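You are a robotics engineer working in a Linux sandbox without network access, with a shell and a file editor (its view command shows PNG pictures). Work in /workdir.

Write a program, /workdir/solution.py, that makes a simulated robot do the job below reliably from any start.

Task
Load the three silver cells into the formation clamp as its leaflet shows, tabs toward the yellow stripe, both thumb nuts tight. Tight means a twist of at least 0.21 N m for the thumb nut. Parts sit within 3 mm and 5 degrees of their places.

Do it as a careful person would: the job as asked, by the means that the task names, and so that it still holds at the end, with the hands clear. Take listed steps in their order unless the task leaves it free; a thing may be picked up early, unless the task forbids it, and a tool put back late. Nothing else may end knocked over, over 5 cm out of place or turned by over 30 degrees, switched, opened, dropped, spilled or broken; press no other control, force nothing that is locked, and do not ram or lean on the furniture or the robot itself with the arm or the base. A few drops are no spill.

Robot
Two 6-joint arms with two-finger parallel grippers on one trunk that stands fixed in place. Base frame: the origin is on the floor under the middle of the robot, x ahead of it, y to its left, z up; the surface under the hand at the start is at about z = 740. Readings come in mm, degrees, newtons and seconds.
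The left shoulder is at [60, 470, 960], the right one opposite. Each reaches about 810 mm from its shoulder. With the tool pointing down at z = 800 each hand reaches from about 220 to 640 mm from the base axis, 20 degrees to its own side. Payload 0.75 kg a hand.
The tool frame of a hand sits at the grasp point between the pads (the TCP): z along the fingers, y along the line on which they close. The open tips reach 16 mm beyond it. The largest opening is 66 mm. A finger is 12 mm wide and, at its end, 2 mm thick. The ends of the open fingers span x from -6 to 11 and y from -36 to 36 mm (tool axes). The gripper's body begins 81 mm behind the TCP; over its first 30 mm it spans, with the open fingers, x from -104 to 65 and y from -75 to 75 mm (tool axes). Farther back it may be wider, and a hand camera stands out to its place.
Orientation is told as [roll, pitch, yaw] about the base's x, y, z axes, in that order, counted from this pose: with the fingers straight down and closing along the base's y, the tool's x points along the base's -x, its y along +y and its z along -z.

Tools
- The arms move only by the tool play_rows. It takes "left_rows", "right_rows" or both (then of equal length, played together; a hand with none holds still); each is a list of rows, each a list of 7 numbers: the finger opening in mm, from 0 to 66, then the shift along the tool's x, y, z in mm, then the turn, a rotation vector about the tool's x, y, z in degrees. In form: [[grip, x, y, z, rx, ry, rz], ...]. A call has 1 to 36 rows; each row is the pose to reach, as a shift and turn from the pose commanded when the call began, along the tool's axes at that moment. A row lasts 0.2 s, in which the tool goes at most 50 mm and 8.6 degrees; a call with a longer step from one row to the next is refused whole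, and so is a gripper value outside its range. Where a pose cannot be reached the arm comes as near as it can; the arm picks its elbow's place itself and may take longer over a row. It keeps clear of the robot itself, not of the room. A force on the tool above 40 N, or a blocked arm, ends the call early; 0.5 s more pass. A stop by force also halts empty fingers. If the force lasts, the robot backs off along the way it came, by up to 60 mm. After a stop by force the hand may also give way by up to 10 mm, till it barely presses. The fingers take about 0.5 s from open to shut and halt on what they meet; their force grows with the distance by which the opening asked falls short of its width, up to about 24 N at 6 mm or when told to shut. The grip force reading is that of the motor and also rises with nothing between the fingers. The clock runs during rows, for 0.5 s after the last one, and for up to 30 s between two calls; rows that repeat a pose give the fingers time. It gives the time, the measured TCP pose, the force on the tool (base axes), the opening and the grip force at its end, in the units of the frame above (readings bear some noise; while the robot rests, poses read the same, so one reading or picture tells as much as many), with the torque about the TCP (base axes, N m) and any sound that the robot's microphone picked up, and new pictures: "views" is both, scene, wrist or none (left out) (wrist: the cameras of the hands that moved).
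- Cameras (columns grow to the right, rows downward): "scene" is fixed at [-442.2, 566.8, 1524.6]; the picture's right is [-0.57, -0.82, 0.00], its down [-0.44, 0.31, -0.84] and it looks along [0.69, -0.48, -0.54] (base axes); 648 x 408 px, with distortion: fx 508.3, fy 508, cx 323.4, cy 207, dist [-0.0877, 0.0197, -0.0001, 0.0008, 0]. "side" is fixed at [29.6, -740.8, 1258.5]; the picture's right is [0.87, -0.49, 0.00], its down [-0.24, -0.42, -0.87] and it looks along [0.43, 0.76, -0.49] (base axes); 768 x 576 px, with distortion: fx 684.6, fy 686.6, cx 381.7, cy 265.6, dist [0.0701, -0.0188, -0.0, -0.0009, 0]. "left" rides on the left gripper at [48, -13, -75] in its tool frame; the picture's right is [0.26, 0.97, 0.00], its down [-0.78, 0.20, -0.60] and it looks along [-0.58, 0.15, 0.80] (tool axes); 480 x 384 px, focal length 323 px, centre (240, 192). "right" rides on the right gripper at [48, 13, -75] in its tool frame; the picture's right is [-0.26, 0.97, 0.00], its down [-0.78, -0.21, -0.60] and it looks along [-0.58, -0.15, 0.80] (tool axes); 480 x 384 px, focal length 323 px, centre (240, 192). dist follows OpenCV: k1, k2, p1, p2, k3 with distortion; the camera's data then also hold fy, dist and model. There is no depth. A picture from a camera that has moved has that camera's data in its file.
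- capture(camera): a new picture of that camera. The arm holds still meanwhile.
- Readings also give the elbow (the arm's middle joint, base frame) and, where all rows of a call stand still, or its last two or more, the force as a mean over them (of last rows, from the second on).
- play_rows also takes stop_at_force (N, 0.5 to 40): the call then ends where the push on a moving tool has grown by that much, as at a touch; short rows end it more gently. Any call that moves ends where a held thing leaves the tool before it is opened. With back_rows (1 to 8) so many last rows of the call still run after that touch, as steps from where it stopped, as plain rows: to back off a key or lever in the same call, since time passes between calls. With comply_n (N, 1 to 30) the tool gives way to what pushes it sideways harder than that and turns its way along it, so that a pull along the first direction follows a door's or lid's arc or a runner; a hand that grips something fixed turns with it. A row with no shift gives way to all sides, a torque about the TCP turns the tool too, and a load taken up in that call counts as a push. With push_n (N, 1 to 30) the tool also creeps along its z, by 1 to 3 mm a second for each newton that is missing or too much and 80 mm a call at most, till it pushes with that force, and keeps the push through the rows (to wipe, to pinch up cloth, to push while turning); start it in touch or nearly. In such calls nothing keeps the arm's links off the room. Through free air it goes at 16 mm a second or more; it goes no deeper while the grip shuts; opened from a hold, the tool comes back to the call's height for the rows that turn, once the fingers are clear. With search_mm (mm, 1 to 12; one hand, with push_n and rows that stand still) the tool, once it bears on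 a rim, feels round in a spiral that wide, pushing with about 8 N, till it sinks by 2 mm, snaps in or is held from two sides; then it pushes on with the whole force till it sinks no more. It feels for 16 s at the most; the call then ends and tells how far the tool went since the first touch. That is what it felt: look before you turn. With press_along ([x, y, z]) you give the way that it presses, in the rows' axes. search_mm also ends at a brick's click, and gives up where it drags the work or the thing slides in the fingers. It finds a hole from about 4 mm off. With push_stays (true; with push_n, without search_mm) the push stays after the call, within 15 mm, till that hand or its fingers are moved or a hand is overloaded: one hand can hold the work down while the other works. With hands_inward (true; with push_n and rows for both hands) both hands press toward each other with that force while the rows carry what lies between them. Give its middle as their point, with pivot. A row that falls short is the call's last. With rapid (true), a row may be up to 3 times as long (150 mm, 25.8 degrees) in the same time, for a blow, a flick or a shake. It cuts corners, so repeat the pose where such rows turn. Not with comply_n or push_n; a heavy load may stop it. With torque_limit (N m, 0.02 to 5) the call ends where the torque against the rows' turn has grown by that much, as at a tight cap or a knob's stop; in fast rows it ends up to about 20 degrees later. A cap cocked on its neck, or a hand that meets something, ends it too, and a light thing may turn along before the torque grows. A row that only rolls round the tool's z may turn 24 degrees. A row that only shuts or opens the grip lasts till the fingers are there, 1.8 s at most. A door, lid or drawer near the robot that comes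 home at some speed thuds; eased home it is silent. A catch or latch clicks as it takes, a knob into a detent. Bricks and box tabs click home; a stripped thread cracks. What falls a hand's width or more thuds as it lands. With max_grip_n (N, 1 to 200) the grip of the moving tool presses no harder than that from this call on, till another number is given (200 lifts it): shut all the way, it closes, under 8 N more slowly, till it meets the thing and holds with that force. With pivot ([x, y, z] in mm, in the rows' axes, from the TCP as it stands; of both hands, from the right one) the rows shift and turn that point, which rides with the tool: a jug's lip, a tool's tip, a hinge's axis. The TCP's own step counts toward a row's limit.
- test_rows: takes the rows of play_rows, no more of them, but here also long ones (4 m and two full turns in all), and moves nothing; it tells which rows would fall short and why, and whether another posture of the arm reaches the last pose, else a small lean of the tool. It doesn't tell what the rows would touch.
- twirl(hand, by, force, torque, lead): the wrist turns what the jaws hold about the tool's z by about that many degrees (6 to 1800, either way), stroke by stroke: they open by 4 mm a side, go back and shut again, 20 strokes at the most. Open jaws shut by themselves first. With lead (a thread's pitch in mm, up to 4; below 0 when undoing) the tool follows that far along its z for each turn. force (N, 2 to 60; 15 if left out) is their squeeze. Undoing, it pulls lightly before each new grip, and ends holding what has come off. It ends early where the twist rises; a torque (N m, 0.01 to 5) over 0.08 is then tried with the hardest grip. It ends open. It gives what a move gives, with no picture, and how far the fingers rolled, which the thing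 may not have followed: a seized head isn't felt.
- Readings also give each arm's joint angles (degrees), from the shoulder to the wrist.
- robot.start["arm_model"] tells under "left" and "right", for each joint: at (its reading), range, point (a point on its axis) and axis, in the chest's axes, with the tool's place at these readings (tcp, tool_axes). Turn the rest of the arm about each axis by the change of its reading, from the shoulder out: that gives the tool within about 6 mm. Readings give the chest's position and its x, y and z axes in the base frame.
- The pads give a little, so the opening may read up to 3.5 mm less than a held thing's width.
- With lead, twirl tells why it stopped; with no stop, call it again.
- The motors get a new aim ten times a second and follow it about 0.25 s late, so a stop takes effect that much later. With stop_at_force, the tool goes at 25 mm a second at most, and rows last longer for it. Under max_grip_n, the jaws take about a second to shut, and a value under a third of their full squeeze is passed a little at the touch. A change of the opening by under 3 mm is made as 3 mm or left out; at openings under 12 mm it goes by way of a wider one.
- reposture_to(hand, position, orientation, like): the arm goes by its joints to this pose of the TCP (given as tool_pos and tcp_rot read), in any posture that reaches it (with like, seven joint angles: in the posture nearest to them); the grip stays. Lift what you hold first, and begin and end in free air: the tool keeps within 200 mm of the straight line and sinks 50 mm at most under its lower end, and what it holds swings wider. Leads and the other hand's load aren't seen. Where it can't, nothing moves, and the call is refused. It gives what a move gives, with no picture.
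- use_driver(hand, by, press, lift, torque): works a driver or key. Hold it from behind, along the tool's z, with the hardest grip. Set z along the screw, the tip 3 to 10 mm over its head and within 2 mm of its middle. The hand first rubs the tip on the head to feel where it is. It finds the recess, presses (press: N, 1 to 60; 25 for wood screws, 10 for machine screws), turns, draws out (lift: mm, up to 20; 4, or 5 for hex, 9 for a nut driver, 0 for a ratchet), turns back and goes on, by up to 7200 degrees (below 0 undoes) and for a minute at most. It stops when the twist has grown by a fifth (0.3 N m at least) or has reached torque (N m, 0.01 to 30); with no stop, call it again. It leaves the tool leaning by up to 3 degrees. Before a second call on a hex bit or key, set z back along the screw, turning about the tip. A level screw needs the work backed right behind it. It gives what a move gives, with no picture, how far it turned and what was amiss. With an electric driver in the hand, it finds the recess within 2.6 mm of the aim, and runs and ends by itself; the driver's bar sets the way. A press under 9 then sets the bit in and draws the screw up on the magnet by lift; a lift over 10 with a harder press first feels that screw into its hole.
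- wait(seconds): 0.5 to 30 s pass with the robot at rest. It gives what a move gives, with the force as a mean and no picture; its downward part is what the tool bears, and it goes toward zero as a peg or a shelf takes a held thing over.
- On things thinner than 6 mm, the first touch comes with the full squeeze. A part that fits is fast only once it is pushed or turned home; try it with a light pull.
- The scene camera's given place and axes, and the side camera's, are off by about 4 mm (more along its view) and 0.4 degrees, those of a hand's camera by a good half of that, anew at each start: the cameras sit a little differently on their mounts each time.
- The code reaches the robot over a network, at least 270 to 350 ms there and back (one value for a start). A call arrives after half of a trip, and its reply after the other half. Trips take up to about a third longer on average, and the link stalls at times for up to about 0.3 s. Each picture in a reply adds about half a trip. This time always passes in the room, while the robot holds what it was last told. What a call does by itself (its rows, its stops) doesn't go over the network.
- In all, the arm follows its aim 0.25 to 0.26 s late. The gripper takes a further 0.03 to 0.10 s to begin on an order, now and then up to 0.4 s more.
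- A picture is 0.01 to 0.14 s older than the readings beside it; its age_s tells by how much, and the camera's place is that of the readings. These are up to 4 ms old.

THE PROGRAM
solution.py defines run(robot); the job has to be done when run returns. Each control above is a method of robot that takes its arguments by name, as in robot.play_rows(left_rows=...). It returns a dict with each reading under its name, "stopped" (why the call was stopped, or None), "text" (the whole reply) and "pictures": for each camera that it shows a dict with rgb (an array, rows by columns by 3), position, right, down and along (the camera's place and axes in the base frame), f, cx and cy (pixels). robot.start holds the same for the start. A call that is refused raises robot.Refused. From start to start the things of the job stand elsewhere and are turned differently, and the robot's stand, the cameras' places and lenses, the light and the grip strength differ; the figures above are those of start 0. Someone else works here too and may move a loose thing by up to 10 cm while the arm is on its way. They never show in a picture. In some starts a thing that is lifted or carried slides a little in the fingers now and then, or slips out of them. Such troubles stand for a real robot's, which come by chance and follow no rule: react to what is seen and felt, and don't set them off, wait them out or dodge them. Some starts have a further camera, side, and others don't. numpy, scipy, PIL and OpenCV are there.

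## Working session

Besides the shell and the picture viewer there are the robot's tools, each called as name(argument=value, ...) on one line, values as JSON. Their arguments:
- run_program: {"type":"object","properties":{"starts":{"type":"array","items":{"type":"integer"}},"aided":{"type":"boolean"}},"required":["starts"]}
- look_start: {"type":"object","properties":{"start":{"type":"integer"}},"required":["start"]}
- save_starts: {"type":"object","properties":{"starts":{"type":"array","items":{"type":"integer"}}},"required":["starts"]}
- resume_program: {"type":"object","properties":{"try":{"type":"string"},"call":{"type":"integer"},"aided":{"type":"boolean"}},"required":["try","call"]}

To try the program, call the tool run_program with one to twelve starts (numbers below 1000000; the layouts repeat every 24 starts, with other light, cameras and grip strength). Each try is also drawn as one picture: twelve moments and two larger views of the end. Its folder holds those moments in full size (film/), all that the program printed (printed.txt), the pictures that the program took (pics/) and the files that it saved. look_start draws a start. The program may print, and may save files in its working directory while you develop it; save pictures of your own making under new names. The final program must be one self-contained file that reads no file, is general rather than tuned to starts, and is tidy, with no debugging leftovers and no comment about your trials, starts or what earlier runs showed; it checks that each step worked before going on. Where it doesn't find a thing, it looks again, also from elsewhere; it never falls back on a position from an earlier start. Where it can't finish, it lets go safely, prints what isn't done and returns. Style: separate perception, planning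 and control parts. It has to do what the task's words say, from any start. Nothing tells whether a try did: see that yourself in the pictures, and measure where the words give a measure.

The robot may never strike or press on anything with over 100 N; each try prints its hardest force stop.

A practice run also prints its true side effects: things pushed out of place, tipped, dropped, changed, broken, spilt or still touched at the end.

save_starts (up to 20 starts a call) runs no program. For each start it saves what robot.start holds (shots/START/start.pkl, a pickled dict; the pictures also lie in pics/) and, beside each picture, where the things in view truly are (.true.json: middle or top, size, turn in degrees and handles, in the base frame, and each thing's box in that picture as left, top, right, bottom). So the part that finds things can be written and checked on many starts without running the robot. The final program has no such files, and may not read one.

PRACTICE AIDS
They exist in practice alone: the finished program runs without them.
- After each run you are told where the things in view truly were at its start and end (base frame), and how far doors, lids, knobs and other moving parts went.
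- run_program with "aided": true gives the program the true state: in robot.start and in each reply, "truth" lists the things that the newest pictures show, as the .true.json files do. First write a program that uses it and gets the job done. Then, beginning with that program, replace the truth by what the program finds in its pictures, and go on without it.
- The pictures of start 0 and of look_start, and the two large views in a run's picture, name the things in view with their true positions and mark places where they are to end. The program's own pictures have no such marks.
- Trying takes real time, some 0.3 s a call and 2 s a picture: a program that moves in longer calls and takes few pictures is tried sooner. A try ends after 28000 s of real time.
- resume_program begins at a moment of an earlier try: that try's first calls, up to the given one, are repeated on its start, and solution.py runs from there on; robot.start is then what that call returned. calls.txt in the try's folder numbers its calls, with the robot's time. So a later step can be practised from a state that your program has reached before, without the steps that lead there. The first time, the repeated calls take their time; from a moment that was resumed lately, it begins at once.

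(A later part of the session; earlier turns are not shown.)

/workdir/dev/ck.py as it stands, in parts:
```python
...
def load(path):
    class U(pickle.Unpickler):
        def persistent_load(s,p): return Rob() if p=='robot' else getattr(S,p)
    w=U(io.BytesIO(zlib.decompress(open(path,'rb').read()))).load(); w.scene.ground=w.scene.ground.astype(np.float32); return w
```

```bash
cd /workdir && cat src/g_planner.py
```

```text
# ======================================================================
# Planning: paths and viewpoints
# ======================================================================

LEAST_SLACK = 7.0
LEAST_ROOM = (8, 2.5, 8, 8, 8, 12)
STEEPEST_LEAN = 68.0
STROKE_LEAN = 28
CARRYING_HEIGHT = 35.0
# The robot keeps its hands out of the space behind this x and below this z of its own frame.
TRUNK_CORNER = (190.0, 842.0)


def trunk_heights(arm):
    """The space that the robot keeps for itself, as heights over the work area."""
    cells = apply(inverse(arm.calibration.base()), Relief.grid(0))
    return np.where(cells[..., 0] < TRUNK_CORNER[0], TRUNK_CORNER[1] - cells[..., 2], TABLE_LEVEL)


def hand_skin(opening):
    """Points on the hand, in tool axes."""
    out = [BODY_SKIN]
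    for side in (-1, 1):
        corners = finger_corners(opening, side)
        for upper, lower in zip(corners, corners[1:]):
            for share in np.linspace(0, 1, 1 + int((lower[0, 2] - upper[0, 2]) / 5), endpoint=False):
                ring = (lower + share * (upper - lower))[[0, 1, 3, 2]]
                out += [ring, (ring + np.roll(ring, 1, 0)) / 2]
    return np.vstack(out)


BODY_SKIN = surface_points([Prism(rectangle(x0, x1, y0, y1), z0, z1)
                            for (x0, y0, z0), (x1, y1, z1) in HAND_BOXES], 11.0)


def ground_gap(tool, opening):
    """How far the lowest finger tip is above the kit board or the table."""
    corners = apply(tool, np.vstack([finger_corners(opening, side)[-1] for side in (-1, 1)]))
    return (corners[:, 2] - np.where(BOARD.depth_at(corners) > 0, 0, TABLE_LEVEL)).min()


def hand_pose(position, yaw, lean=0.0):
    """The tool pointing down, its camera on the -x side at yaw 0, leaning about its closing axis."""
    return pose(position, turn(UP, yaw) @ turn(Y_AXIS, lean) @ FINGERS_DOWN)


def lean_of(tools):
    return np.degrees(np.arccos(np.clip(-tools[..., 2, 2], -1, 1)))


def within_reach(arm, tool):
    """The pose, drawn toward the arm's shoulder as far as it must be."""
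    toward = unit((apply(arm.calibration.base(), arm.kinematics.shoulder) - tool[:3, 3]) * (1, 1, 0))
    choices = pose(np.arange(0, 400, 2)[:, None] * toward) @ tool
    return choices[np.argmax(arm.kinematics.slack(arm.calibration.joints_for(choices)) > LEAST_SLACK - 2)]


def sweep(arm, start, goal):
    """Poses from one to another: the wrist goes straight, and the hand turns the way its joints allow."""
    spin = Rotation.from_matrix(goal[:3, :3] @ start[:3, :3].T).as_quat()
    yaw = (np.degrees(2 * np.arctan2(spin[2], spin[3])) + 180) % 360 - 180
    tilt = rotation_vector(turn(UP, -yaw) @ goal[:3, :3] @ start[:3, :3].T)
    shares = np.linspace(0, 1, 25)
    wrists = np.linspace(arm.kinematics.wrist(start), arm.kinematics.wrist(goal), len(shares))
    ways = []
    for way in (yaw, yaw - np.copysign(360, yaw)):
        axes = turn(UP, way * shares) @ rotation(tilt * shares[:, None]) @ start[:3, :3]
        ways.append(pose(wrists + arm.kinematics.hand_length * axes[:, :, 2], axes))
    return min(ways, key=lambda way: np.sum(np.diff(arm.calibration.joints_for(way), axis=0) ** 2))


def path(arm, goal, relief):
    """Joint angles that take the hand over everything to a pose; with a part in it, no higher than need be."""
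    start, skin = arm.tool, hand_skin(arm.grip if arm.held is None else arm.opening)
    if arm.held is not None:
        skin = np.vstack([skin, apply(arm.hold, SKINS[arm.held.kind][::5])])
    across = sweep(arm, start, goal)
    points = np.array([apply(tool, skin) for tool in across])
    needed = across[:, 2, 3] + (relief.under(points, 14) + 16 - points[..., 2]).max(1)
    if arm.held is None:
        across[:, 2, 3] = np.maximum(across[:, 2, 3], needed.max())
    else:
        needed = np.maximum(needed, across[:, 2, 3] + CARRYING_HEIGHT - points[..., 2].min(1))
        needed[[0, -1]] = np.maximum(needed, across[:, 2, 3])[[0, -1]]
        marks = np.r_[0, np.cumsum(np.linalg.norm(np.diff(points[..., :2], axis=0), axis=2).max(1))]
        across[:, 2, 3] = (needed - np.maximum(np.abs(marks - marks[:, None]) - 12, 0)).max(1)
    tools = [*np.linspace(start, across[0], 6)[1:], *across[1:-1], *np.linspace(across[-1], goal, 6)]
    joints = arm.calibration.joints_for(np.array([within_reach(arm, tool) for tool in tools]))
    return np.clip(joints, *(arm.kinematics.limits + (1, -1)).T)


def strain(arm, tools, rise, care=1.0):
    """How awkward poses are for an arm that also has to rise from them; infinite where it can't."""
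    cost, (low, high) = 0, arm.kinematics.limits.T
    for height in (0, rise):
        joints = arm.calibration.joints_for(raised(tools, height))
        slack, room = arm.kinematics.slack(joints), np.minimum(joints - low, high - joints)
        possible = (slack > LEAST_SLACK) & (room > LEAST_ROOM).all(-1) & (joints[..., 4] > 15)
        cost = np.maximum(cost, np.where(possible, (np.maximum(40 - slack, 0) / 16) ** 2, np.inf))
    lean = lean_of(tools)
    gaze = np.degrees(np.arccos(np.clip(-tools[..., 2, :3] @ arm.calibration.mount[:3, 2], -1, 1)))
    cost = cost + (lean / 22) ** 2 + np.maximum(lean - 54, 0) / 2 + (np.maximum(gaze - 38, 0) / 14) ** 2
    return np.where(lean < STEEPEST_LEAN, care * cost, np.inf)


def crowding(tools, opening, relief):
    """How close the hand comes to things in each of some poses; infinite where it meets one."""
    skin, costs = hand_skin(opening), [np.zeros(0)]
    margin = np.clip(0.2 * (PINCH[2] - skin[:, 2]) - 4, -4, 5)
    for first in range(0, len(tools), 500):
        some = tools[first:first + 500]
        points = skin @ some[:, :3, :3].transpose(0, 2, 1) + some[:, None, :3, 3]
        meets, grazes, nears = ((points[..., 2] - margin < relief.under(points, radius)) for radius in (2, 6, 12))
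        cost = grazes.any(1) + 6.0 * grazes[:, margin > 4].any(1) + 1.5 * nears[:, margin > 4].any(1)
        costs.append(np.where(meets.any(1), np.inf, cost))
    return np.concatenate(costs)


def possible(arm, tool, opening, relief):
    """Whether the arm can take the hand to a pose, clear of everything."""
    return (strain(arm, tool[None], 0) + crowding(tool[None], opening, relief))[0] < np.inf


def viewpoints(arms, point, relief, distance=170):
    """(arm, pose) pairs that show a point, the easiest first and each from another side."""
    found = []
    for arm in arms:
        for yaw in range(0, 360, 45):
            tools = np.array([hand_pose(point, yaw, lean) for lean in range(-10, 41, 10)])
            tools = tools @ pose(-apply(arm.calibration.mount, (0, -0.15 * distance, distance)))
            costs = strain(arm, tools, 30) + crowding(raised(tools, -20), FULL_OPENING, relief)
            found.append((costs.min(), arm, tools[costs.argmin()]))
    return [(arm, tool) for cost, arm, tool in sorted(found, key=lambda row: row[0]) if cost < np.inf]


def flips(arm, tools):
    """Which poses, in a ring of them along the first index, a joint would have to jump to from the one before."""
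    joints = arm.calibration.joints_for(tools)
    return np.abs(joints - np.roll(joints, 1, 0)).max(-1) > 45


def way_out(tool, slanted):
    """The line, per mm of height, on which a hand comes to a part and leaves it: flat under an overhang."""
    if slanted:
        return UP - 1.3 * unit(tool[..., :3, 2] * (1, 1, 0))
    return unit(UP - tool[..., :3, 1] * tool[..., 2:3, 1])


def stroke_for(arms, point):
    """The arm, its first pose and the arc for the easiest clockwise strokes about a point."""
    options = []
    for arm, lean in product(arms, range(-STROKE_LEAN, STROKE_LEAN + 1, 2)):
        tools = np.array([hand_pose(point, yaw, lean) @ pose(-PINCH) for yaw in range(0, -360, -15)])
        costs = strain(arm, tools, 20)
        costs[flips(arm, tools) & np.roll(costs < np.inf, 1)] = np.inf
        for arc in range(45, 241, 15):
            worst = np.max([np.roll(costs, -n) for n in range(arc // 15 + 1)], 0)
            options.append((worst.min() + 200 / arc + abs(lean) * arc / 900, arm, tools[worst.argmin()], arc))
    cost, *stroke = min(options, key=lambda option: option[0])
    return stroke if cost < np.inf else None


# ======================================================================
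# Planning: grasps, and relays where one grasp won't do
# ======================================================================

FINGER_GAP = 7.0
RELAY_COST = 5.0
FAILURE_COST = 3.0
BLINDNESS_COST = 4.0
DROOP_COST = 20.0
FIRST_STROKE = 60
LIFT = 28.0
# A part that lies upside down is stood on its edge, at this tilt, and left to tip onto its foot.
TOPPLING_TILT = {"carrier": 74, "plate": 74, "cell": 74, "nut": 96}


@dataclass(frozen=True, eq=False)
class Grasp:
    """An arm with a grip, and the tool's pose in the part's frame."""
    arm: object
    grip: Grip
    tool: np.ndarray

    def resembles(self, other):
        return self.arm is other.arm and self.grip == other.grip and gap(self.tool, other.tool)[1] < 7

    def shows_an_end(self):
        """Whether the hand's camera sees an end of a bar that is held so."""
        ends = apply(inverse(self.tool @ self.arm.calibration.mount), [(0, -BAR_REACH, 8), (0, BAR_REACH, 8)])
        return (np.abs(ends[:, :2]) < (0.7, 0.55) * ends[:, 2:]).all(1).any()


@dataclass
class Move:
    """One hand takes a part to its place, to a relay, or onto its edge to turn it over.

    The hand comes down in the pose approach, in the frame that the part has as source;
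    it comes slanted where something overhangs the part. A part that slides is hardly lifted.
    """
    cost: float
    part: Thing
    grasp: Grasp
    source: np.ndarray
    approach: np.ndarray
    opening: float
    destination: np.ndarray
    final: bool
    slanted: bool
    slides: bool

    @property
    def topples(self):
        return 60 < tilt_of(self.destination) < 120


def grasps(arms, kind, inverted):
    """The grasps of a part from above, or from below if it lies upside down."""
    spec, out = KINDS[kind], []
    leans = range(-104, 105, 8) if kind == "spring" else range(-48, 49, 4) if inverted else range(-44, 45, 4)
    for arm, grip, side, lean in product(arms, spec.grips, (0,) if spec.round else (0, 180), leans):
        tool = hand_pose(grip.point, grip.yaw + side, lean + 180 * inverted) @ pose(spec.depth * UP - PINCH)
        lift = 0 if spec.round else 3 * abs(np.sin(np.radians(lean)))
        out.append(Grasp(arm, grip, raised(tool, -lift - 1.5 if inverted else lift)))
    return out


def skews(kind):
    """(yaw, roll, pitch) by which the hand may be off a grasp, since the part gives way.

    Closing the fingers undoes yaw and roll; a round part undoes pitch when it is set down.
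    """
    if KINDS[kind].round:
        return [(yaw, 0, pitch) for yaw in (0, -15, 15, -30, 30) for pitch in (0, -12, 12, -24, 24)
                if kind == "spring" and abs(pitch) < 20 or kind == "nut" and not yaw]
    return [(yaw, roll, 0) for yaw in (0, -8, 8, -16, 16, -24, 24) for roll in (0, -4, 4)]


def skewing(tools, yaw, roll, pitch):
    """The motions that turn hands about their finger tips by a skew."""
    closing, tips = tools[:, :3, 1], tools[:, :3, :3] @ PINCH + tools[:, :3, 3]
    axes = turn(UP, yaw) @ turn(np.cross(UP, closing), roll) @ turn(closing, pitch)
    return pose(tips, axes) @ pose(-tips)


def symmetries(kind):
    """The turns that leave a part looking the same."""
    yaws = np.arange(0, 360, 15 if KINDS[kind].round else 180 if kind == "bar" else 360)
    return pose(axes=turn(UP, yaws))


def pinched(hold, grasp):
    """A part's pose in the tool's frame once the pads have centred it and squared it up."""
    across, point = grasp.tool[:3, 1], apply(hold, grasp.grip.point)
    axes = swing(hold[:3, :3] @ across, Y_AXIS) @ hold[:3, :3]
    return pose(point * (1, 0, 1) - axes @ grasp.grip.point, axes)


def footprint(kind):
    outline = SHAPES[kind][0].outline
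    return np.vstack([np.insert(along_outline(outline * size, 8)[0], 2, 0, 1) for size in (1, 0.5)])


def free_spots(kind, relief, attitude):
    """Flat poses over which a part in an attitude can lie on the kit board, clear of everything else."""
    spacing, yaws = (35, [0]) if KINDS[kind].round else (14, range(0, 360, 15))
    places = np.mgrid[-165:140:spacing, -295:301:spacing, 0:1].reshape(3, -1).T
    spots = []
    for yaw in yaws:
        points = places[:, None] + apply(attitude, footprint(kind)) @ turn(UP, yaw).T
        free = (relief.under(points, 10).max(1) < 0.5) & (relief.under(points, 30).max(1) < 60)
        borne = (BOARD.depth_at(points) > 3).mean(1) > (0.99 if KINDS[kind].round else 0.8)
        spots.append(pose(places[free & borne], turn(UP, yaw)))
    spots = np.concatenate(spots)
    return spots[np.random.default_rng(0).permutation(len(spots))[:900]]


def slides(part, relief):
    """Poses to which a part that lies flat on the kit board can slide in one steady motion."""
    steps = np.linspace(0.2, 1, 9)[:, None, None] * np.mgrid[-70:71:14, -70:71:14, 0:1, -48:49:12].reshape(4, -1).T
    ways = pose(part.pose[:3, 3] * (1, 1, 0) + steps[..., :3], turn(UP, yaw_of(part.pose) + steps[..., 3]))
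    points = footprint(part.kind) @ ways[..., :3, :3].swapaxes(-1, -2) + ways[..., None, :3, 3]
    free = (relief.under(points, 6).max((0, 2)) < 0.5) & ((BOARD.depth_at(points[-1]) > 3).mean(1) > 0.8)
    return ways[-1, free & (tilt_of(part.pose) < 3) & (abs(part.pose[2, 3]) < 2)]


def standing(kind, attitude):
    """A part's pose in an attitude, with its lowest point at height zero."""
    return raised(attitude, -apply(attitude, SKINS[kind])[:, 2].min())


def on_edge(kind):
    """The pose, over its flat one, from which a part tips onto its foot."""
    edge = np.array([SHAPES[kind][0].outline[:, 0].max(), 0, 0])
    return standing(kind, pose(edge, turn(Y_AXIS, TOPPLING_TILT[kind])) @ pose(-edge))


class Router:
    """Finds the cheapest series of grasps that takes a part to its place, or that turns it over.

    Costs are tabled by station and by grasp, each for the best of the part's symmetries.
    """

    def __init__(self, arms, scene, part, goal, failed=(), slanted=False):
        self.part, self.kind, self.goal, self.slanted = part, part.kind, goal, slanted
        self.here, self.elsewhere = scene.relief(undercut=slanted), scene.relief(part)
        self.inverted = part.kind in TOPPLING_TILT and upside_down(part.pose)
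        self.arms, self.grasps = arms, grasps(arms, part.kind, self.inverted)
        self.tools = np.array([grasp.tool for grasp in self.grasps])
        self.sides = np.array([arms.index(grasp.arm) for grasp in self.grasps])
        self.grip_costs = np.array([grasp.grip.cost + FAILURE_COST * sum(map(grasp.resembles, failed))
                                    + BLINDNESS_COST * (part.kind == "bar" and not grasp.shows_an_end())
                                    for grasp in self.grasps])
        self.openings = np.array([grasp.grip.width + 2 * FINGER_GAP for grasp in self.grasps])
        self.turns = symmetries(part.kind)

    def rate(self, tools, relief=None, rise=45, care=1.0, wider=0.0):
        """Costs of hand poses, whose last index is the grasp's; with a relief, of crowding too."""
        costs = np.full(tools.shape[:-2], np.inf)
        for side, arm in enumerate(self.arms):
            chosen = (self.sides == side) & (lean_of(tools) < STEEPEST_LEAN)
            costs[chosen] = strain(arm, tools[chosen], rise, care)
        for opening in set(self.openings) if relief else ():
            chosen = (self.openings == opening) & (costs < 40)
            costs[chosen] += crowding(tools[chosen], min(opening + wider, FULL_OPENING), relief)
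        return np.where(costs < 40, costs, np.inf)

    def hands(self, frame):
        return (frame @ self.turns)[:, None] @ self.tools

    def picks(self, skew):
        """For each grasp with a skew: its cost, the part's pose as taken, the hand's, its opening."""
        yaw, roll, pitch = skew
        sources = self.part.pose @ self.turns
        if self.kind == "spring":
            sources = np.concatenate([sources, sources @ pose(KINDS["spring"].height * UP, turn(X_AXIS, 180))])
        tools, wider = sources[:, None] @ self.tools, 0.3 * abs(yaw)
        motions = skewing(tools.reshape(-1, 4, 4), *skew).reshape(tools.shape)
        hands = motions @ tools
        costs = self.rate(hands, self.here, wider=wider)
        if self.slanted:
            costs += self.rate(pose(LIFT * way_out(hands, True)) @ hands, self.elsewhere, care=0.1, wider=wider)
        best, each = costs.argmin(0), np.arange(len(self.grasps))
        costs, motions = costs[best, each], motions[best, each]
        if yaw:
            swung = np.array([apply(motion @ self.part.pose, thinned(SKINS[self.kind], 300)) for motion in motions])
            costs[(self.elsewhere.under(swung, 2) > swung[..., 2] + 5).any(1)] = np.inf
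        costs += self.grip_costs + (abs(yaw) / 4 + abs(roll) + abs(pitch) / 8)
        return costs, sources[best], motions @ tools[best, each], self.openings + wider

    def onward(self, spots, finish):
        """For each grasp, the cost of going on by way of relays, and the spots on that way."""
        cost, ways = np.full(len(finish), np.inf), [[]] * len(finish)
        for _ in range(3):
            leaving = spots + np.minimum(finish, cost) + self.grip_costs
            via = spots + leaving.min(1, keepdims=True) + RELAY_COST
            ways = [[spot] + ([] if finish[grasp] <= cost[grasp] else ways[grasp])
                    for spot, grasp in ((spot, leaving[spot].argmin()) for spot in via.argmin(0))]
            cost = via.min(0)
        return cost, ways

    def move(self, cost, pick, index, destination, final, sliding=False):
        _, sources, tools, openings = pick
        return Move(cost, self.part, self.grasps[index], sources[index], inverse(sources[index]) @ tools[index],
                    min(openings[index], FULL_OPENING), destination, final, self.slanted, sliding)

    def stations(self):
        """The poses in which the part, the way up that it is, can be set aside."""
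        attitude = standing(self.kind, TURNED_OVER) if self.inverted else np.eye(4)
        return free_spots(self.kind, self.elsewhere, attitude) @ attitude

    def spot_for(self, grasp):
        """The free spot at which a grasp can best set the part down, or None."""
        index = np.flatnonzero((self.sides == self.arms.index(grasp.arm))
                               & (self.tools == grasp.tool).all((1, 2)))
        places = self.stations()[:300 * len(index)]
        costs = np.array([self.rate(self.hands(place))[:, index].min() for place in places])
        for spot in costs.argsort()[:20]:
            costs = self.rate(self.hands(places[spot]), self.elsewhere)[:, index]
            if costs.min() < np.inf:
                return places[spot] @ self.turns[costs.argmin()]
        return None

    def endings(self):
        """The poses in which a way may end, and the cost of each grasp in each of them."""
        if self.inverted:
            spots = free_spots(self.kind, self.elsewhere, np.eye(4))[:900 // len(self.turns)]
            poses = (spots[:, None] @ self.turns @ on_edge(self.kind)).reshape(-1, 4, 4)
            if self.kind == "nut":
                poses = np.concatenate([poses @ flat_pose(0, 0, 0, yaw) for yaw in (90, 270)])
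            tools = poses[:, None] @ self.tools
            return poses, np.where(np.abs(tools[..., 2, 1]) < 0.1, self.rate(tools, self.elsewhere), np.inf)
        poses = self.goal @ self.turns
        tools = poses[:, None] @ self.tools
        costs = self.rate(tools, self.elsewhere, POST_TOP + 15 - self.goal[2, 3], care=2)
        if self.kind == "nut":
            costs += np.maximum(lean_of(tools) - STROKE_LEAN, 0) / 2
            for side, arm in enumerate(self.arms):
                costs[flips(arm, tools) & np.roll(costs < np.inf, 1, 0) & (self.sides == side)] = np.inf
            costs = np.max([np.roll(costs, n, 0) for n in range(FIRST_STROKE // 15 + 1)], 0)
        return poses, np.where([grasp.grip.final for grasp in self.grasps], costs, np.inf)

    def first_move(self):
        """The first move of the best way, or None where there is no way."""
        poses, ends = self.endings()
        finish, options, best = ends.min(0, initial=np.inf), [], None
        for skew in skews(self.kind):
            options.append(self.picks(skew))
            totals = options[-1][0] + finish
            if not skew[2] and totals.min() < (best.cost if best else np.inf):
                index = totals.argmin()
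                best = self.move(totals[index], options[-1], index, poses[ends[:, index].argmin()], not self.inverted)
            if best and best.cost < RELAY_COST + 1:
                return best
        weak = np.array([grasp.grip.weak for grasp in self.grasps])
        near = slides(self.part, self.elsewhere) if weak.any() else np.zeros((0, 4, 4))
        places = np.concatenate([near, self.stations()])
        droop = DROOP_COST * np.outer(np.arange(len(places)) >= len(near), weak)
        spots = np.array([self.rate(self.hands(place)).min(0) for place in places]).reshape(droop.shape)
        starts, checked = np.array([option[0] for option in options]), {}
        while len(places):
            cost, ways = self.onward(spots + droop, finish)
            option, index = np.unravel_index((starts + cost).argmin(), starts.shape)
            total = starts[option, index] + cost[index]
            if total >= (best.cost if best else np.inf):
                break
            if all(spot in checked for spot in ways[index]):
                spot = ways[index][0]
                return self.move(total, options[option], index, places[spot] @ self.turns[checked[spot][index]],
                                 False, weak[index] and spot < len(near))
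            for spot in ways[index]:
                costs = self.rate(self.hands(places[spot]), self.elsewhere)
                spots[spot], checked[spot] = costs.min(0), costs.argmin(0)
        return best
```

```bash
cd /workdir && cat dev/devlog.py | head -80; sed -n 1,12p runs/037_start60/calls.txt; grep -n "" runs/037_start60/fine.txt | sed -n '325,360p' | cut -c1-260
```

```text
import pickle as _pickle, time as _time, traceback as _tb
_OUT=open('log.txt','w',buffering=1)
def dlog(*a):
    print('[%d/%d t%d]'%(len(ROBOT.log)-1,ROBOT.npic,ROBOT.log[-1][2].get('time_s',0)),*a,file=_OUT)
def fp(T):
    return '(%.1f %.1f %.1f y%.1f t%.1f)'%(*T[:3,3],yaw_of(T),tilt_of(T))
def overlay(view,things,k=2):
    im=cv2.resize(np.ascontiguousarray(view.rgb[:,:,::-1].astype(np.uint8)),None,fx=k,fy=k,interpolation=cv2.INTER_CUBIC)
    eye=view.camera[:3,3]
    for t in things:
        for s in t.solids:
            l,_,_=s.visible_edges(apply(inverse(t.pose),eye)); X=apply(t.pose,l)
            if not len(X): continue
            ok=~hidden(X,eye,things,t)&view.shows(view.project(X))&(apply(inverse(view.camera),X)[:,2]>20)
            for p in view.project(X[ok]): cv2.circle(im,(int((p[0]+.5)*k),int((p[1]+.5)*k)),1,(0,0,255),-1)
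        e=t.expected; m=match_edges(view,t,things,2.5); t.expected=e
        if len(m):
            r,b,_=edge_equations(view,t,m); ok=np.abs(r)<1.25*np.hypot(1,MODEL_ERROR*np.linalg.norm(b[:,:3],axis=1))
            for p in view.project(apply(t.pose,m[ok,:3])): cv2.circle(im,(int((p[0]+.5)*k),int((p[1]+.5)*k)),1,(0,255,0),-1)
    return im
class _Logged:
    def __init__(s,r): s._r=r; s.start=r.start; s.Refused=r.Refused; s.log=[('start',{},s._pack(r.start))]; s.npic=0
    def _pack(s,d):
        d=dict(d); d['pictures']={c:{**p,'rgb':None} for c,p in d.get('pictures',{}).items() if c in('left','right')}; return d
    def __getattr__(s,n):
        def call(**kw):
            try: res=getattr(s._r,n)(**kw)
            except s.Refused as e: s.log.append((n,kw,{'refused':str(e)})); raise
            s.log.append((n,kw,s._pack(res))); s.npic+=n=='capture'
            if res.get('stopped'): dlog('STOPPED',n,res['stopped'])
            ex=[l for l in res.get('text','').split('\n') if not l.startswith(('stops so far','time_s','left_','right_','chest','left joints','right joints')) and n!='capture']
            if ex: dlog('TEXT',n,' | '.join(ex)[:600])
            return res
        return call
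if 'Worker' in globals():
    _observe=Scene.observe
    def _obs(self,arm,picture,*a,**k):
        pred=arm.calibration.true_tool(arm.reading); v=_observe(self,arm,picture,*a,**k); d=difference(arm.tool,pred)
        dlog('look',arm.side[0],'(%.0f %.0f %.0f)'%tuple(apply(arm.tool,PINCH)),'corr %.1f %.1f %.1f'%tuple(d[:3]),' '.join('%s %d/%d'%(t.kind[:3],t.matched,t.expected) for t in self.things if t.expected>15),'|',' '.join(t.kind[:3]+fp(t.pose) for t in self.things[1:] if (t is arm.held or t.placed or t is self.base) and t.matched>25))
        if SAVE: cv2.imwrite('ov_%03d.jpg'%ROBOT.npic,overlay(self.view(arm,picture,v.camera),self.things),[cv2.IMWRITE_JPEG_QUALITY,85])
        return v
    Scene.observe=_obs
    _discover=Scene.discover
    def _disc(self,*a,**k):
        old=list(self.parts); t=_time.process_time(); r=_discover(self,*a,**k)
        dlog('discover %.1fs'%(_time.process_time()-t),' '.join('%s%s %d/%d'%(p.kind,fp(p.pose),p.matched,p.expected) for p in self.parts if p not in old)); return r
    Scene.discover=_disc
    def _wrap(cls,name,fmt):
        f=getattr(cls,name)
        def g(self,*a,**k):
            n=len(ROBOT.log); r=f(self,*a,**k); dlog(name,fmt(self,r,*a,**k),'(%d calls)'%(len(ROBOT.log)-n)); return r
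        setattr(cls,name,g)
    def _err(arm,frame,target):
        d=-difference(target,arm.tool@frame); return '%s %s'%(d[:3].round(1).tolist(),np.degrees(d[3:]).round(1).tolist())
    _wrap(Arm,'align',lambda s,r,fr,t,*a,**k:'%s %s'%(r,_err(s,fr,t)))
    _wrap(Arm,'sink',lambda s,r,fr,t,*a,**k:'%s z=%.1f F=%s'%(_err(s,fr,t),(s.tool@fr)[2,3],s.reply[s.side+'_wrist_force']))
    _wrap(Arm,'feel',lambda s,r,fr,t,*a,**k:'%s z=%.1f F=%s'%(_err(s,fr,t),(s.tool@fr)[2,3],s.reply[s.side+'_wrist_force']))
    _wrap(Arm,'glide',lambda s,r,g,*a,**k:_err(s,TIPS,g@TIPS))
    _wrap(Worker,'recover',lambda s,r,*a:'!!! recovered')
    _wrap(Arm,'screw',lambda s,r,c,*a,**k:'%s%s -> %.0f %s tips %s tw=%.2f open %.1f'%(a,list(k.values()),*r,((s.tool@TIPS)[:3,3]-c).round(1).tolist(),s.twist,s.opening))
    _wrap(Worker,'swing_back',lambda s,r,arm,nut,d:'%.0f h=%.1f tips %s'%(d,counted_height(nut),((arm.tool@TIPS)[:3,3]-nut.pose[:3,3]).round(1).tolist()))
    _wrap(Arm,'idle_twist',lambda s,r:'%.3f'%r)
    _wrap(Worker,'tighten',lambda s,r,arm,nut,*a:'net %.2f'%nut.twist)
    _wr=Arm.wring
    def _wring(self,c,e):
        n=len(ROBOT.log); t0=(self.tool@TIPS)[:3,3]; r=_wr(self,c,e)
        dlog('wring',[round(-float(np.dot(x[2][self.side+'_wrist_torque'],self.reading[:3,2])),2) for x in ROBOT.log[n:]],'open',[x[2][self.side+'_gripper_width'] for x in ROBOT.log[n:]],'tips',(t0-c).round(1).tolist(),((self.tool@TIPS)[:3,3]-c).round(1).tolist()); return r
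    Arm.wring=_wring
    _wrap(Worker,'find_clamp',lambda s,r:'!!! '+fp(s.scene.base.pose))
    _work=Worker.work
    def _wk(self):
        try: _work(self)
        except Exception: dlog(_tb.format_exc()); raise
    Worker.work=_wk
    _sf=stroke_for
    def stroke_for(*a):
        r=_sf(*a); dlog('stroke_for',r and (r[0].side,fp(r[1]),r[2])); return r
    _wd=Worker.wind
    def _wind(self,*a): ckpt(self,'wind'); r=_wd(self,*a); dlog('=== wind',a[0].twist); return r
    Worker.wind=_wind
1 2.9 s play_rows
2 7.0 s play_rows
3 10.6 s play_rows
4 11.0 s capture
5 16.4 s play_rows
6 16.9 s capture
7 21.6 s play_rows
8 21.9 s capture
9 26.8 s play_rows
10 27.2 s capture
11 32.4 s play_rows
12 32.8 s capture
```

```bash
cd /workdir && sed -n 80,140p dev/devlog.py; python3 - <<'E'
import pickle,numpy as np
L=pickle.load(open('runs/037_start60/calls.pkl','rb'))
print(L[0][2]['arm_model']['right']['range'])
for i in range(320,372):
    n,kw,r=L[i]
    if 'refused' in r: print(i,n,'REFUSED',len(kw['right_rows'])); continue
    print(i,n,len(kw.get('right_rows',[])),r.get('right_joint angles'),r.get('right_tool_pos'),r.get('right_wrist_force'))
E
```

```text
    Worker.wind=_wind
    _wrap(Arm,'set_grip',lambda s,r,*a,**k:'%s -> %.1f f=%.1f'%(a,s.opening,s.reply[s.side+'_grip_force']))
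    _wrap(Worker,'plan',lambda s,m,*a,**k:'=== %s %s grip%s lean %.0f skew %.0f cost %.1f final %s %s -> %s'%(m.part.kind,m.grasp.arm.side,m.grasp.grip.point,angle_between(m.grasp.tool[:3,2],-UP),gap(m.approach,m.grasp.tool)[1],m.cost,m.final,fp(m.source),fp(m.destination)))
    _fh=Scene.follow_held
    def _held(self,arm,view):
        h=arm.hold; _fh(self,arm,view); d=difference(arm.hold,h); dlog('  held %d/%d change'%(arm.held.matched,arm.held.expected),d[:3].round(1).tolist(),np.degrees(d[3:]).round(1).tolist(),'open %.1f'%arm.opening)
    Scene.follow_held=_held
    _trim=Arm.trim
    def _tr(self,frame,step,*a,**k):
        b=self.tool@frame; r=_trim(self,frame,step,*a,**k); d=difference(self.tool@frame,b)
        print('[%d] trim'%(len(ROBOT.log)-1),step[:3].round(1).tolist(),np.degrees(step[3:]).round(1).tolist(),'got',d[:3].round(1).tolist(),np.degrees(d[3:]).round(1).tolist(),'at',fp(self.tool@frame),'lead',(self.command-self.joints).round(2).tolist(),self.reply[self.side+'_wrist_force'],file=_FINE); return r
    Arm.trim=_tr
    _FINE=open('fine.txt','w',buffering=1)
    def ckpt(w,tag=''):
        import io
        class P(_pickle.Pickler):
            def persistent_id(s,o):
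                if o is ROBOT: return 'robot'
                if isinstance(o,type) and globals().get(o.__name__) is o and o.__module__==Worker.__module__: return o.__name__
        g=w.scene.tiers; w.scene.tiers=g.astype(np.float16); b=io.BytesIO(); P(b).dump(w); w.scene.tiers=g
        import zlib; n=len(ROBOT.log)-1+OFFSET; open('ck_%04d.bin'%n,'wb').write(zlib.compress(b.getvalue())); dlog('CKPT',n,tag)
    def upgrade(w):
        sc=w.scene
        if hasattr(sc,'tiers'): sc.tiers=sc.tiers.astype(np.float32); return
        sc.clutter.table=None; sc.tiers=np.maximum(sc.clutter.tiers(),np.maximum(Relief([sc.board]).heights,trunk_heights(w.arms[0])))
    def restore(path):
        import io,zlib
        global OFFSET
        class U(_pickle.Unpickler):
            def persistent_load(s,p): return ROBOT if p=='robot' else globals()[p]
        w=U(io.BytesIO(zlib.decompress(open(path,'rb').read()))).load(); upgrade(w); OFFSET=int(path[-8:-4]); globals()['W']=w; return w
    _ds=Worker.do_step
    def _step(self,*a): ckpt(self,a); return _ds(self,*a)
    Worker.do_step=_step
OFFSET=0
def _init(self,*a): Exception.__init__(self,*a); dlog('!!! SETBACK',*a)
Setback.__init__=_init
SAVE=True
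_run=run
def run(robot):
    r=_Logged(robot); globals()['ROBOT']=r
    try: _run(r)
    except Exception: dlog(_tb.format_exc()); raise
    finally:
        if type(robot).__name__!='Replay': _pickle.dump(r.log,open('calls.pkl','wb'))
        print('cpu %.0f'%_time.process_time())
[[-175.0, 175.0], [-104.0, 70.0], [0.0, 0.0], [2.0, 178.0], [-175.0, 175.0], [-105.0, 126.0], [-175.0, 175.0]]
320 play_rows 6 [54.7, 46.9, 0.0, 56.7, -10.0, 67.1, -118.8] [423.8, -11.5, 857.2] [-1.0, 0.1, -5.7]
321 capture 0 None None None
322 play_rows 34 [14.1, 42.3, 0.0, 71.4, 5.8, 54.4, 6.0] [600.9, -316.9, 826.0] [1.0, 1.5, 2.6]
323 play_rows 3 [14.1, 43.8, 0.0, 71.7, 5.9, 52.6, 5.9] [602.1, -316.6, 811.5] [2.3, 0.6, 3.7]
324 capture 0 None None None
325 play_rows 3 [14.1, 43.8, 0.0, 71.8, 5.4, 52.5, 6.0] [602.1, -318.1, 810.4] [2.6, 0.5, 3.7]
326 play_rows 8 [14.1, 40.2, 0.0, 69.3, 5.0, 58.7, 6.5] [602.3, -318.5, 855.8] [2.1, 0.5, -5.9]
327 capture 0 None None None
328 play_rows 8 [12.7, 36.3, 0.0, 87.2, 9.4, 34.0, 20.1] [595.2, -330.4, 817.3] [12.4, 2.8, -5.1]
329 capture 0 None None None
330 play_rows 7 [13.9, 36.5, 0.0, 94.5, 6.5, 19.6, 25.3] [593.1, -330.5, 794.8] [2.7, -0.9, 3.9]
331 capture 0 None None None
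332 play_rows 15 [14.6, 34.8, 0.0, 101.8, 4.1, 6.5, 28.5] [588.3, -330.7, 794.9] [10.9, 1.5, -6.0]
333 play_rows 10 [14.7, 34.7, 0.0, 105.3, 3.5, -2.4, 30.5] [589.6, -331.6, 795.2] [8.6, 0.9, -5.8]
334 play_rows 27 [14.1, 34.8, 0.0, 105.6, 2.5, -2.5, 3.9] [588.9, -337.9, 793.0] [3.0, 0.1, 3.4]
335 play_rows 15 [14.2, 35.1, 0.0, 106.1, 19.1, -2.9, 14.2] [585.8, -340.1, 788.3] [2.6, -2.0, 3.6]
336 play_rows 6 [14.6, 35.3, 0.0, 106.1, 19.6, -2.8, 11.1] [584.0, -337.2, 785.4] [-0.6, -2.4, 2.3]
337 play_rows 5 [14.7, 35.4, 0.0, 106.2, 20.5, -2.4, 12.6] [581.9, -335.9, 783.6] [0.8, -0.7, 3.6]
338 play_rows 5 [15.0, 35.4, 0.0, 106.1, 21.5, -0.6, 11.5] [576.9, -332.4, 780.5] [1.7, -0.4, 2.4]
339 play_rows 2 [14.9, 35.4, 0.0, 106.3, 21.1, -1.3, 11.6] [578.3, -334.1, 780.5] [0.2, -0.6, 3.3]
340 play_rows 3 [14.9, 35.4, 0.0, 106.3, 21.4, -1.3, 11.5] [578.1, -334.2, 780.3] [-1.6, -1.5, 2.7]
341 play_rows 34 [14.9, 35.0, 0.0, 106.4, 38.5, -1.4, 93.8] [578.3, -335.5, 782.9] [5.6, 0.7, -6.2]
342 play_rows 34 [14.9, 34.7, 0.0, 106.4, 42.7, -1.4, 164.0] [578.8, -335.6, 785.7] [3.6, 1.4, -3.9]
343 play_rows 34 [14.9, 34.5, 0.0, 106.5, 39.4, -1.9, 170.6] [580.0, -336.4, 788.1] [5.2, 1.4, -4.9]
344 play_rows REFUSED 25
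345 play_rows 2 [15.0, 34.5, 0.0, 106.4, 38.7, -1.1, 171.1] [579.2, -333.7, 788.2] [7.6, 1.3, -7.2]
346 play_rows 3 [15.0, 34.4, 0.0, 106.4, 38.7, -1.1, 171.1] [579.0, -333.8, 788.2] [7.8, 2.1, -7.2]
347 play_rows 8 [14.8, 33.3, 0.0, 106.7, 44.0, -1.8, 165.3] [582.0, -336.1, 797.6] [8.8, 1.6, -8.8]
348 play_rows 3 [14.8, 33.3, 0.0, 106.8, 44.2, -1.8, 165.2] [581.9, -336.3, 797.6] [7.8, 1.4, -7.0]
349 play_rows 8 [14.4, 26.8, 0.0, 107.5, 74.4, -0.8, 134.7] [590.2, -336.0, 852.7] [9.5, 2.7, -6.6]
350 capture 0 None None None
351 play_rows 34 [14.8, 25.4, 0.0, 106.1, 173.2, -9.1, 40.4] [577.1, -337.2, 852.2] [-0.3, 0.6, -6.3]
352 play_rows 3 [14.8, 25.4, 0.0, 106.0, 174.2, -9.2, 39.9] [577.5, -336.4, 852.9] [0.5, -2.1, -6.2]
353 play_rows 8 [15.0, 19.5, 0.0, 103.7, 176.4, -16.6, 38.4] [579.1, -334.7, 906.5] [3.7, 0.3, -4.9]
354 capture 0 None None None
355 play_rows 10 [22.9, 33.8, 0.0, 101.7, 113.1, -19.3, 78.4] [581.7, -315.6, 810.0] [-3.7, -2.4, 3.7]
356 capture 0 None None None
357 play_rows 2 [22.9, 33.8, 0.0, 101.6, 113.1, -19.3, 78.4] [581.8, -315.3, 810.0] [-5.4, -2.4, 3.4]
358 play_rows 3 [22.9, 33.8, 0.0, 101.6, 113.1, -19.3, 78.4] [581.9, -315.2, 810.0] [-6.0, -2.8, 3.5]
359 play_rows 8 [22.9, 28.5, 0.0, 101.1, 127.2, -21.8, 62.7] [581.3, -313.9, 851.4] [1.8, 1.6, -6.4]
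360 capture 0 None None None
361 play_rows 20 [16.0, 44.1, 0.0, 69.9, 175.4, -65.5, 82.3] [571.2, -338.9, 812.2] [-10.2, -4.2, 1.4]
362 play_rows 3 [16.0, 44.2, 0.0, 69.9, 175.4, -65.5, 82.5] [571.2, -338.9, 812.3] [-12.9, -3.8, 2.1]
363 play_rows 7 [15.9, 41.2, 0.0, 67.4, 175.4, -71.4, 82.1] [570.7, -340.1, 851.5] [0.2, 0.8, -6.3]
364 capture 0 None None None
365 play_rows 6 [18.1, 46.3, 0.0, 66.3, 175.4, -65.4, 84.7] [579.8, -315.0, 809.9] [-13.5, -4.9, 1.4]
366 capture 0 None None None
367 play_rows 6 [18.1, 47.4, 0.0, 66.1, 175.4, -64.1, 84.6] [582.0, -314.1, 800.6] [-8.1, -1.4, 2.1]
368 play_rows 3 [18.1, 47.4, 0.0, 66.1, 175.4, -64.1, 84.5] [582.1, -314.0, 800.5] [-7.8, -2.2, 2.1]
369 play_rows 7 [18.1, 44.5, 0.0, 63.8, 175.5, -70.1, 83.7] [581.0, -315.0, 838.9] [3.5, 1.8, -4.8]
370 capture 0 None None None
371 play_rows 32 [18.3, 44.5, 0.0, 64.3, 175.3, -71.4, 104.1] [574.3, -316.2, 836.3] [1.6, 0.0, 2.7]
```

```bash
cd /workdir && cat dev/ov.py; python3 dev/ov.py runs/037_start60 3 0.62 107 108 109 110 111 113 126 127 128
```

```text
import sys,glob,cv2; sys.path.insert(0,'/workdir/dev')
from mont import mont
run,cols,k=sys.argv[1],int(sys.argv[2]),float(sys.argv[3]); ims=[]
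for n in sys.argv[4:]:
    im=cv2.resize(cv2.imread('%s/ov_%03d.jpg'%(run,int(n))),None,fx=k,fy=k,interpolation=cv2.INTER_AREA); cv2.putText(im,n,(4,18),0,.6,(0,255,255),2); ims.append(im)
mont(ims,cols,'/workdir/pics/m.png')
```

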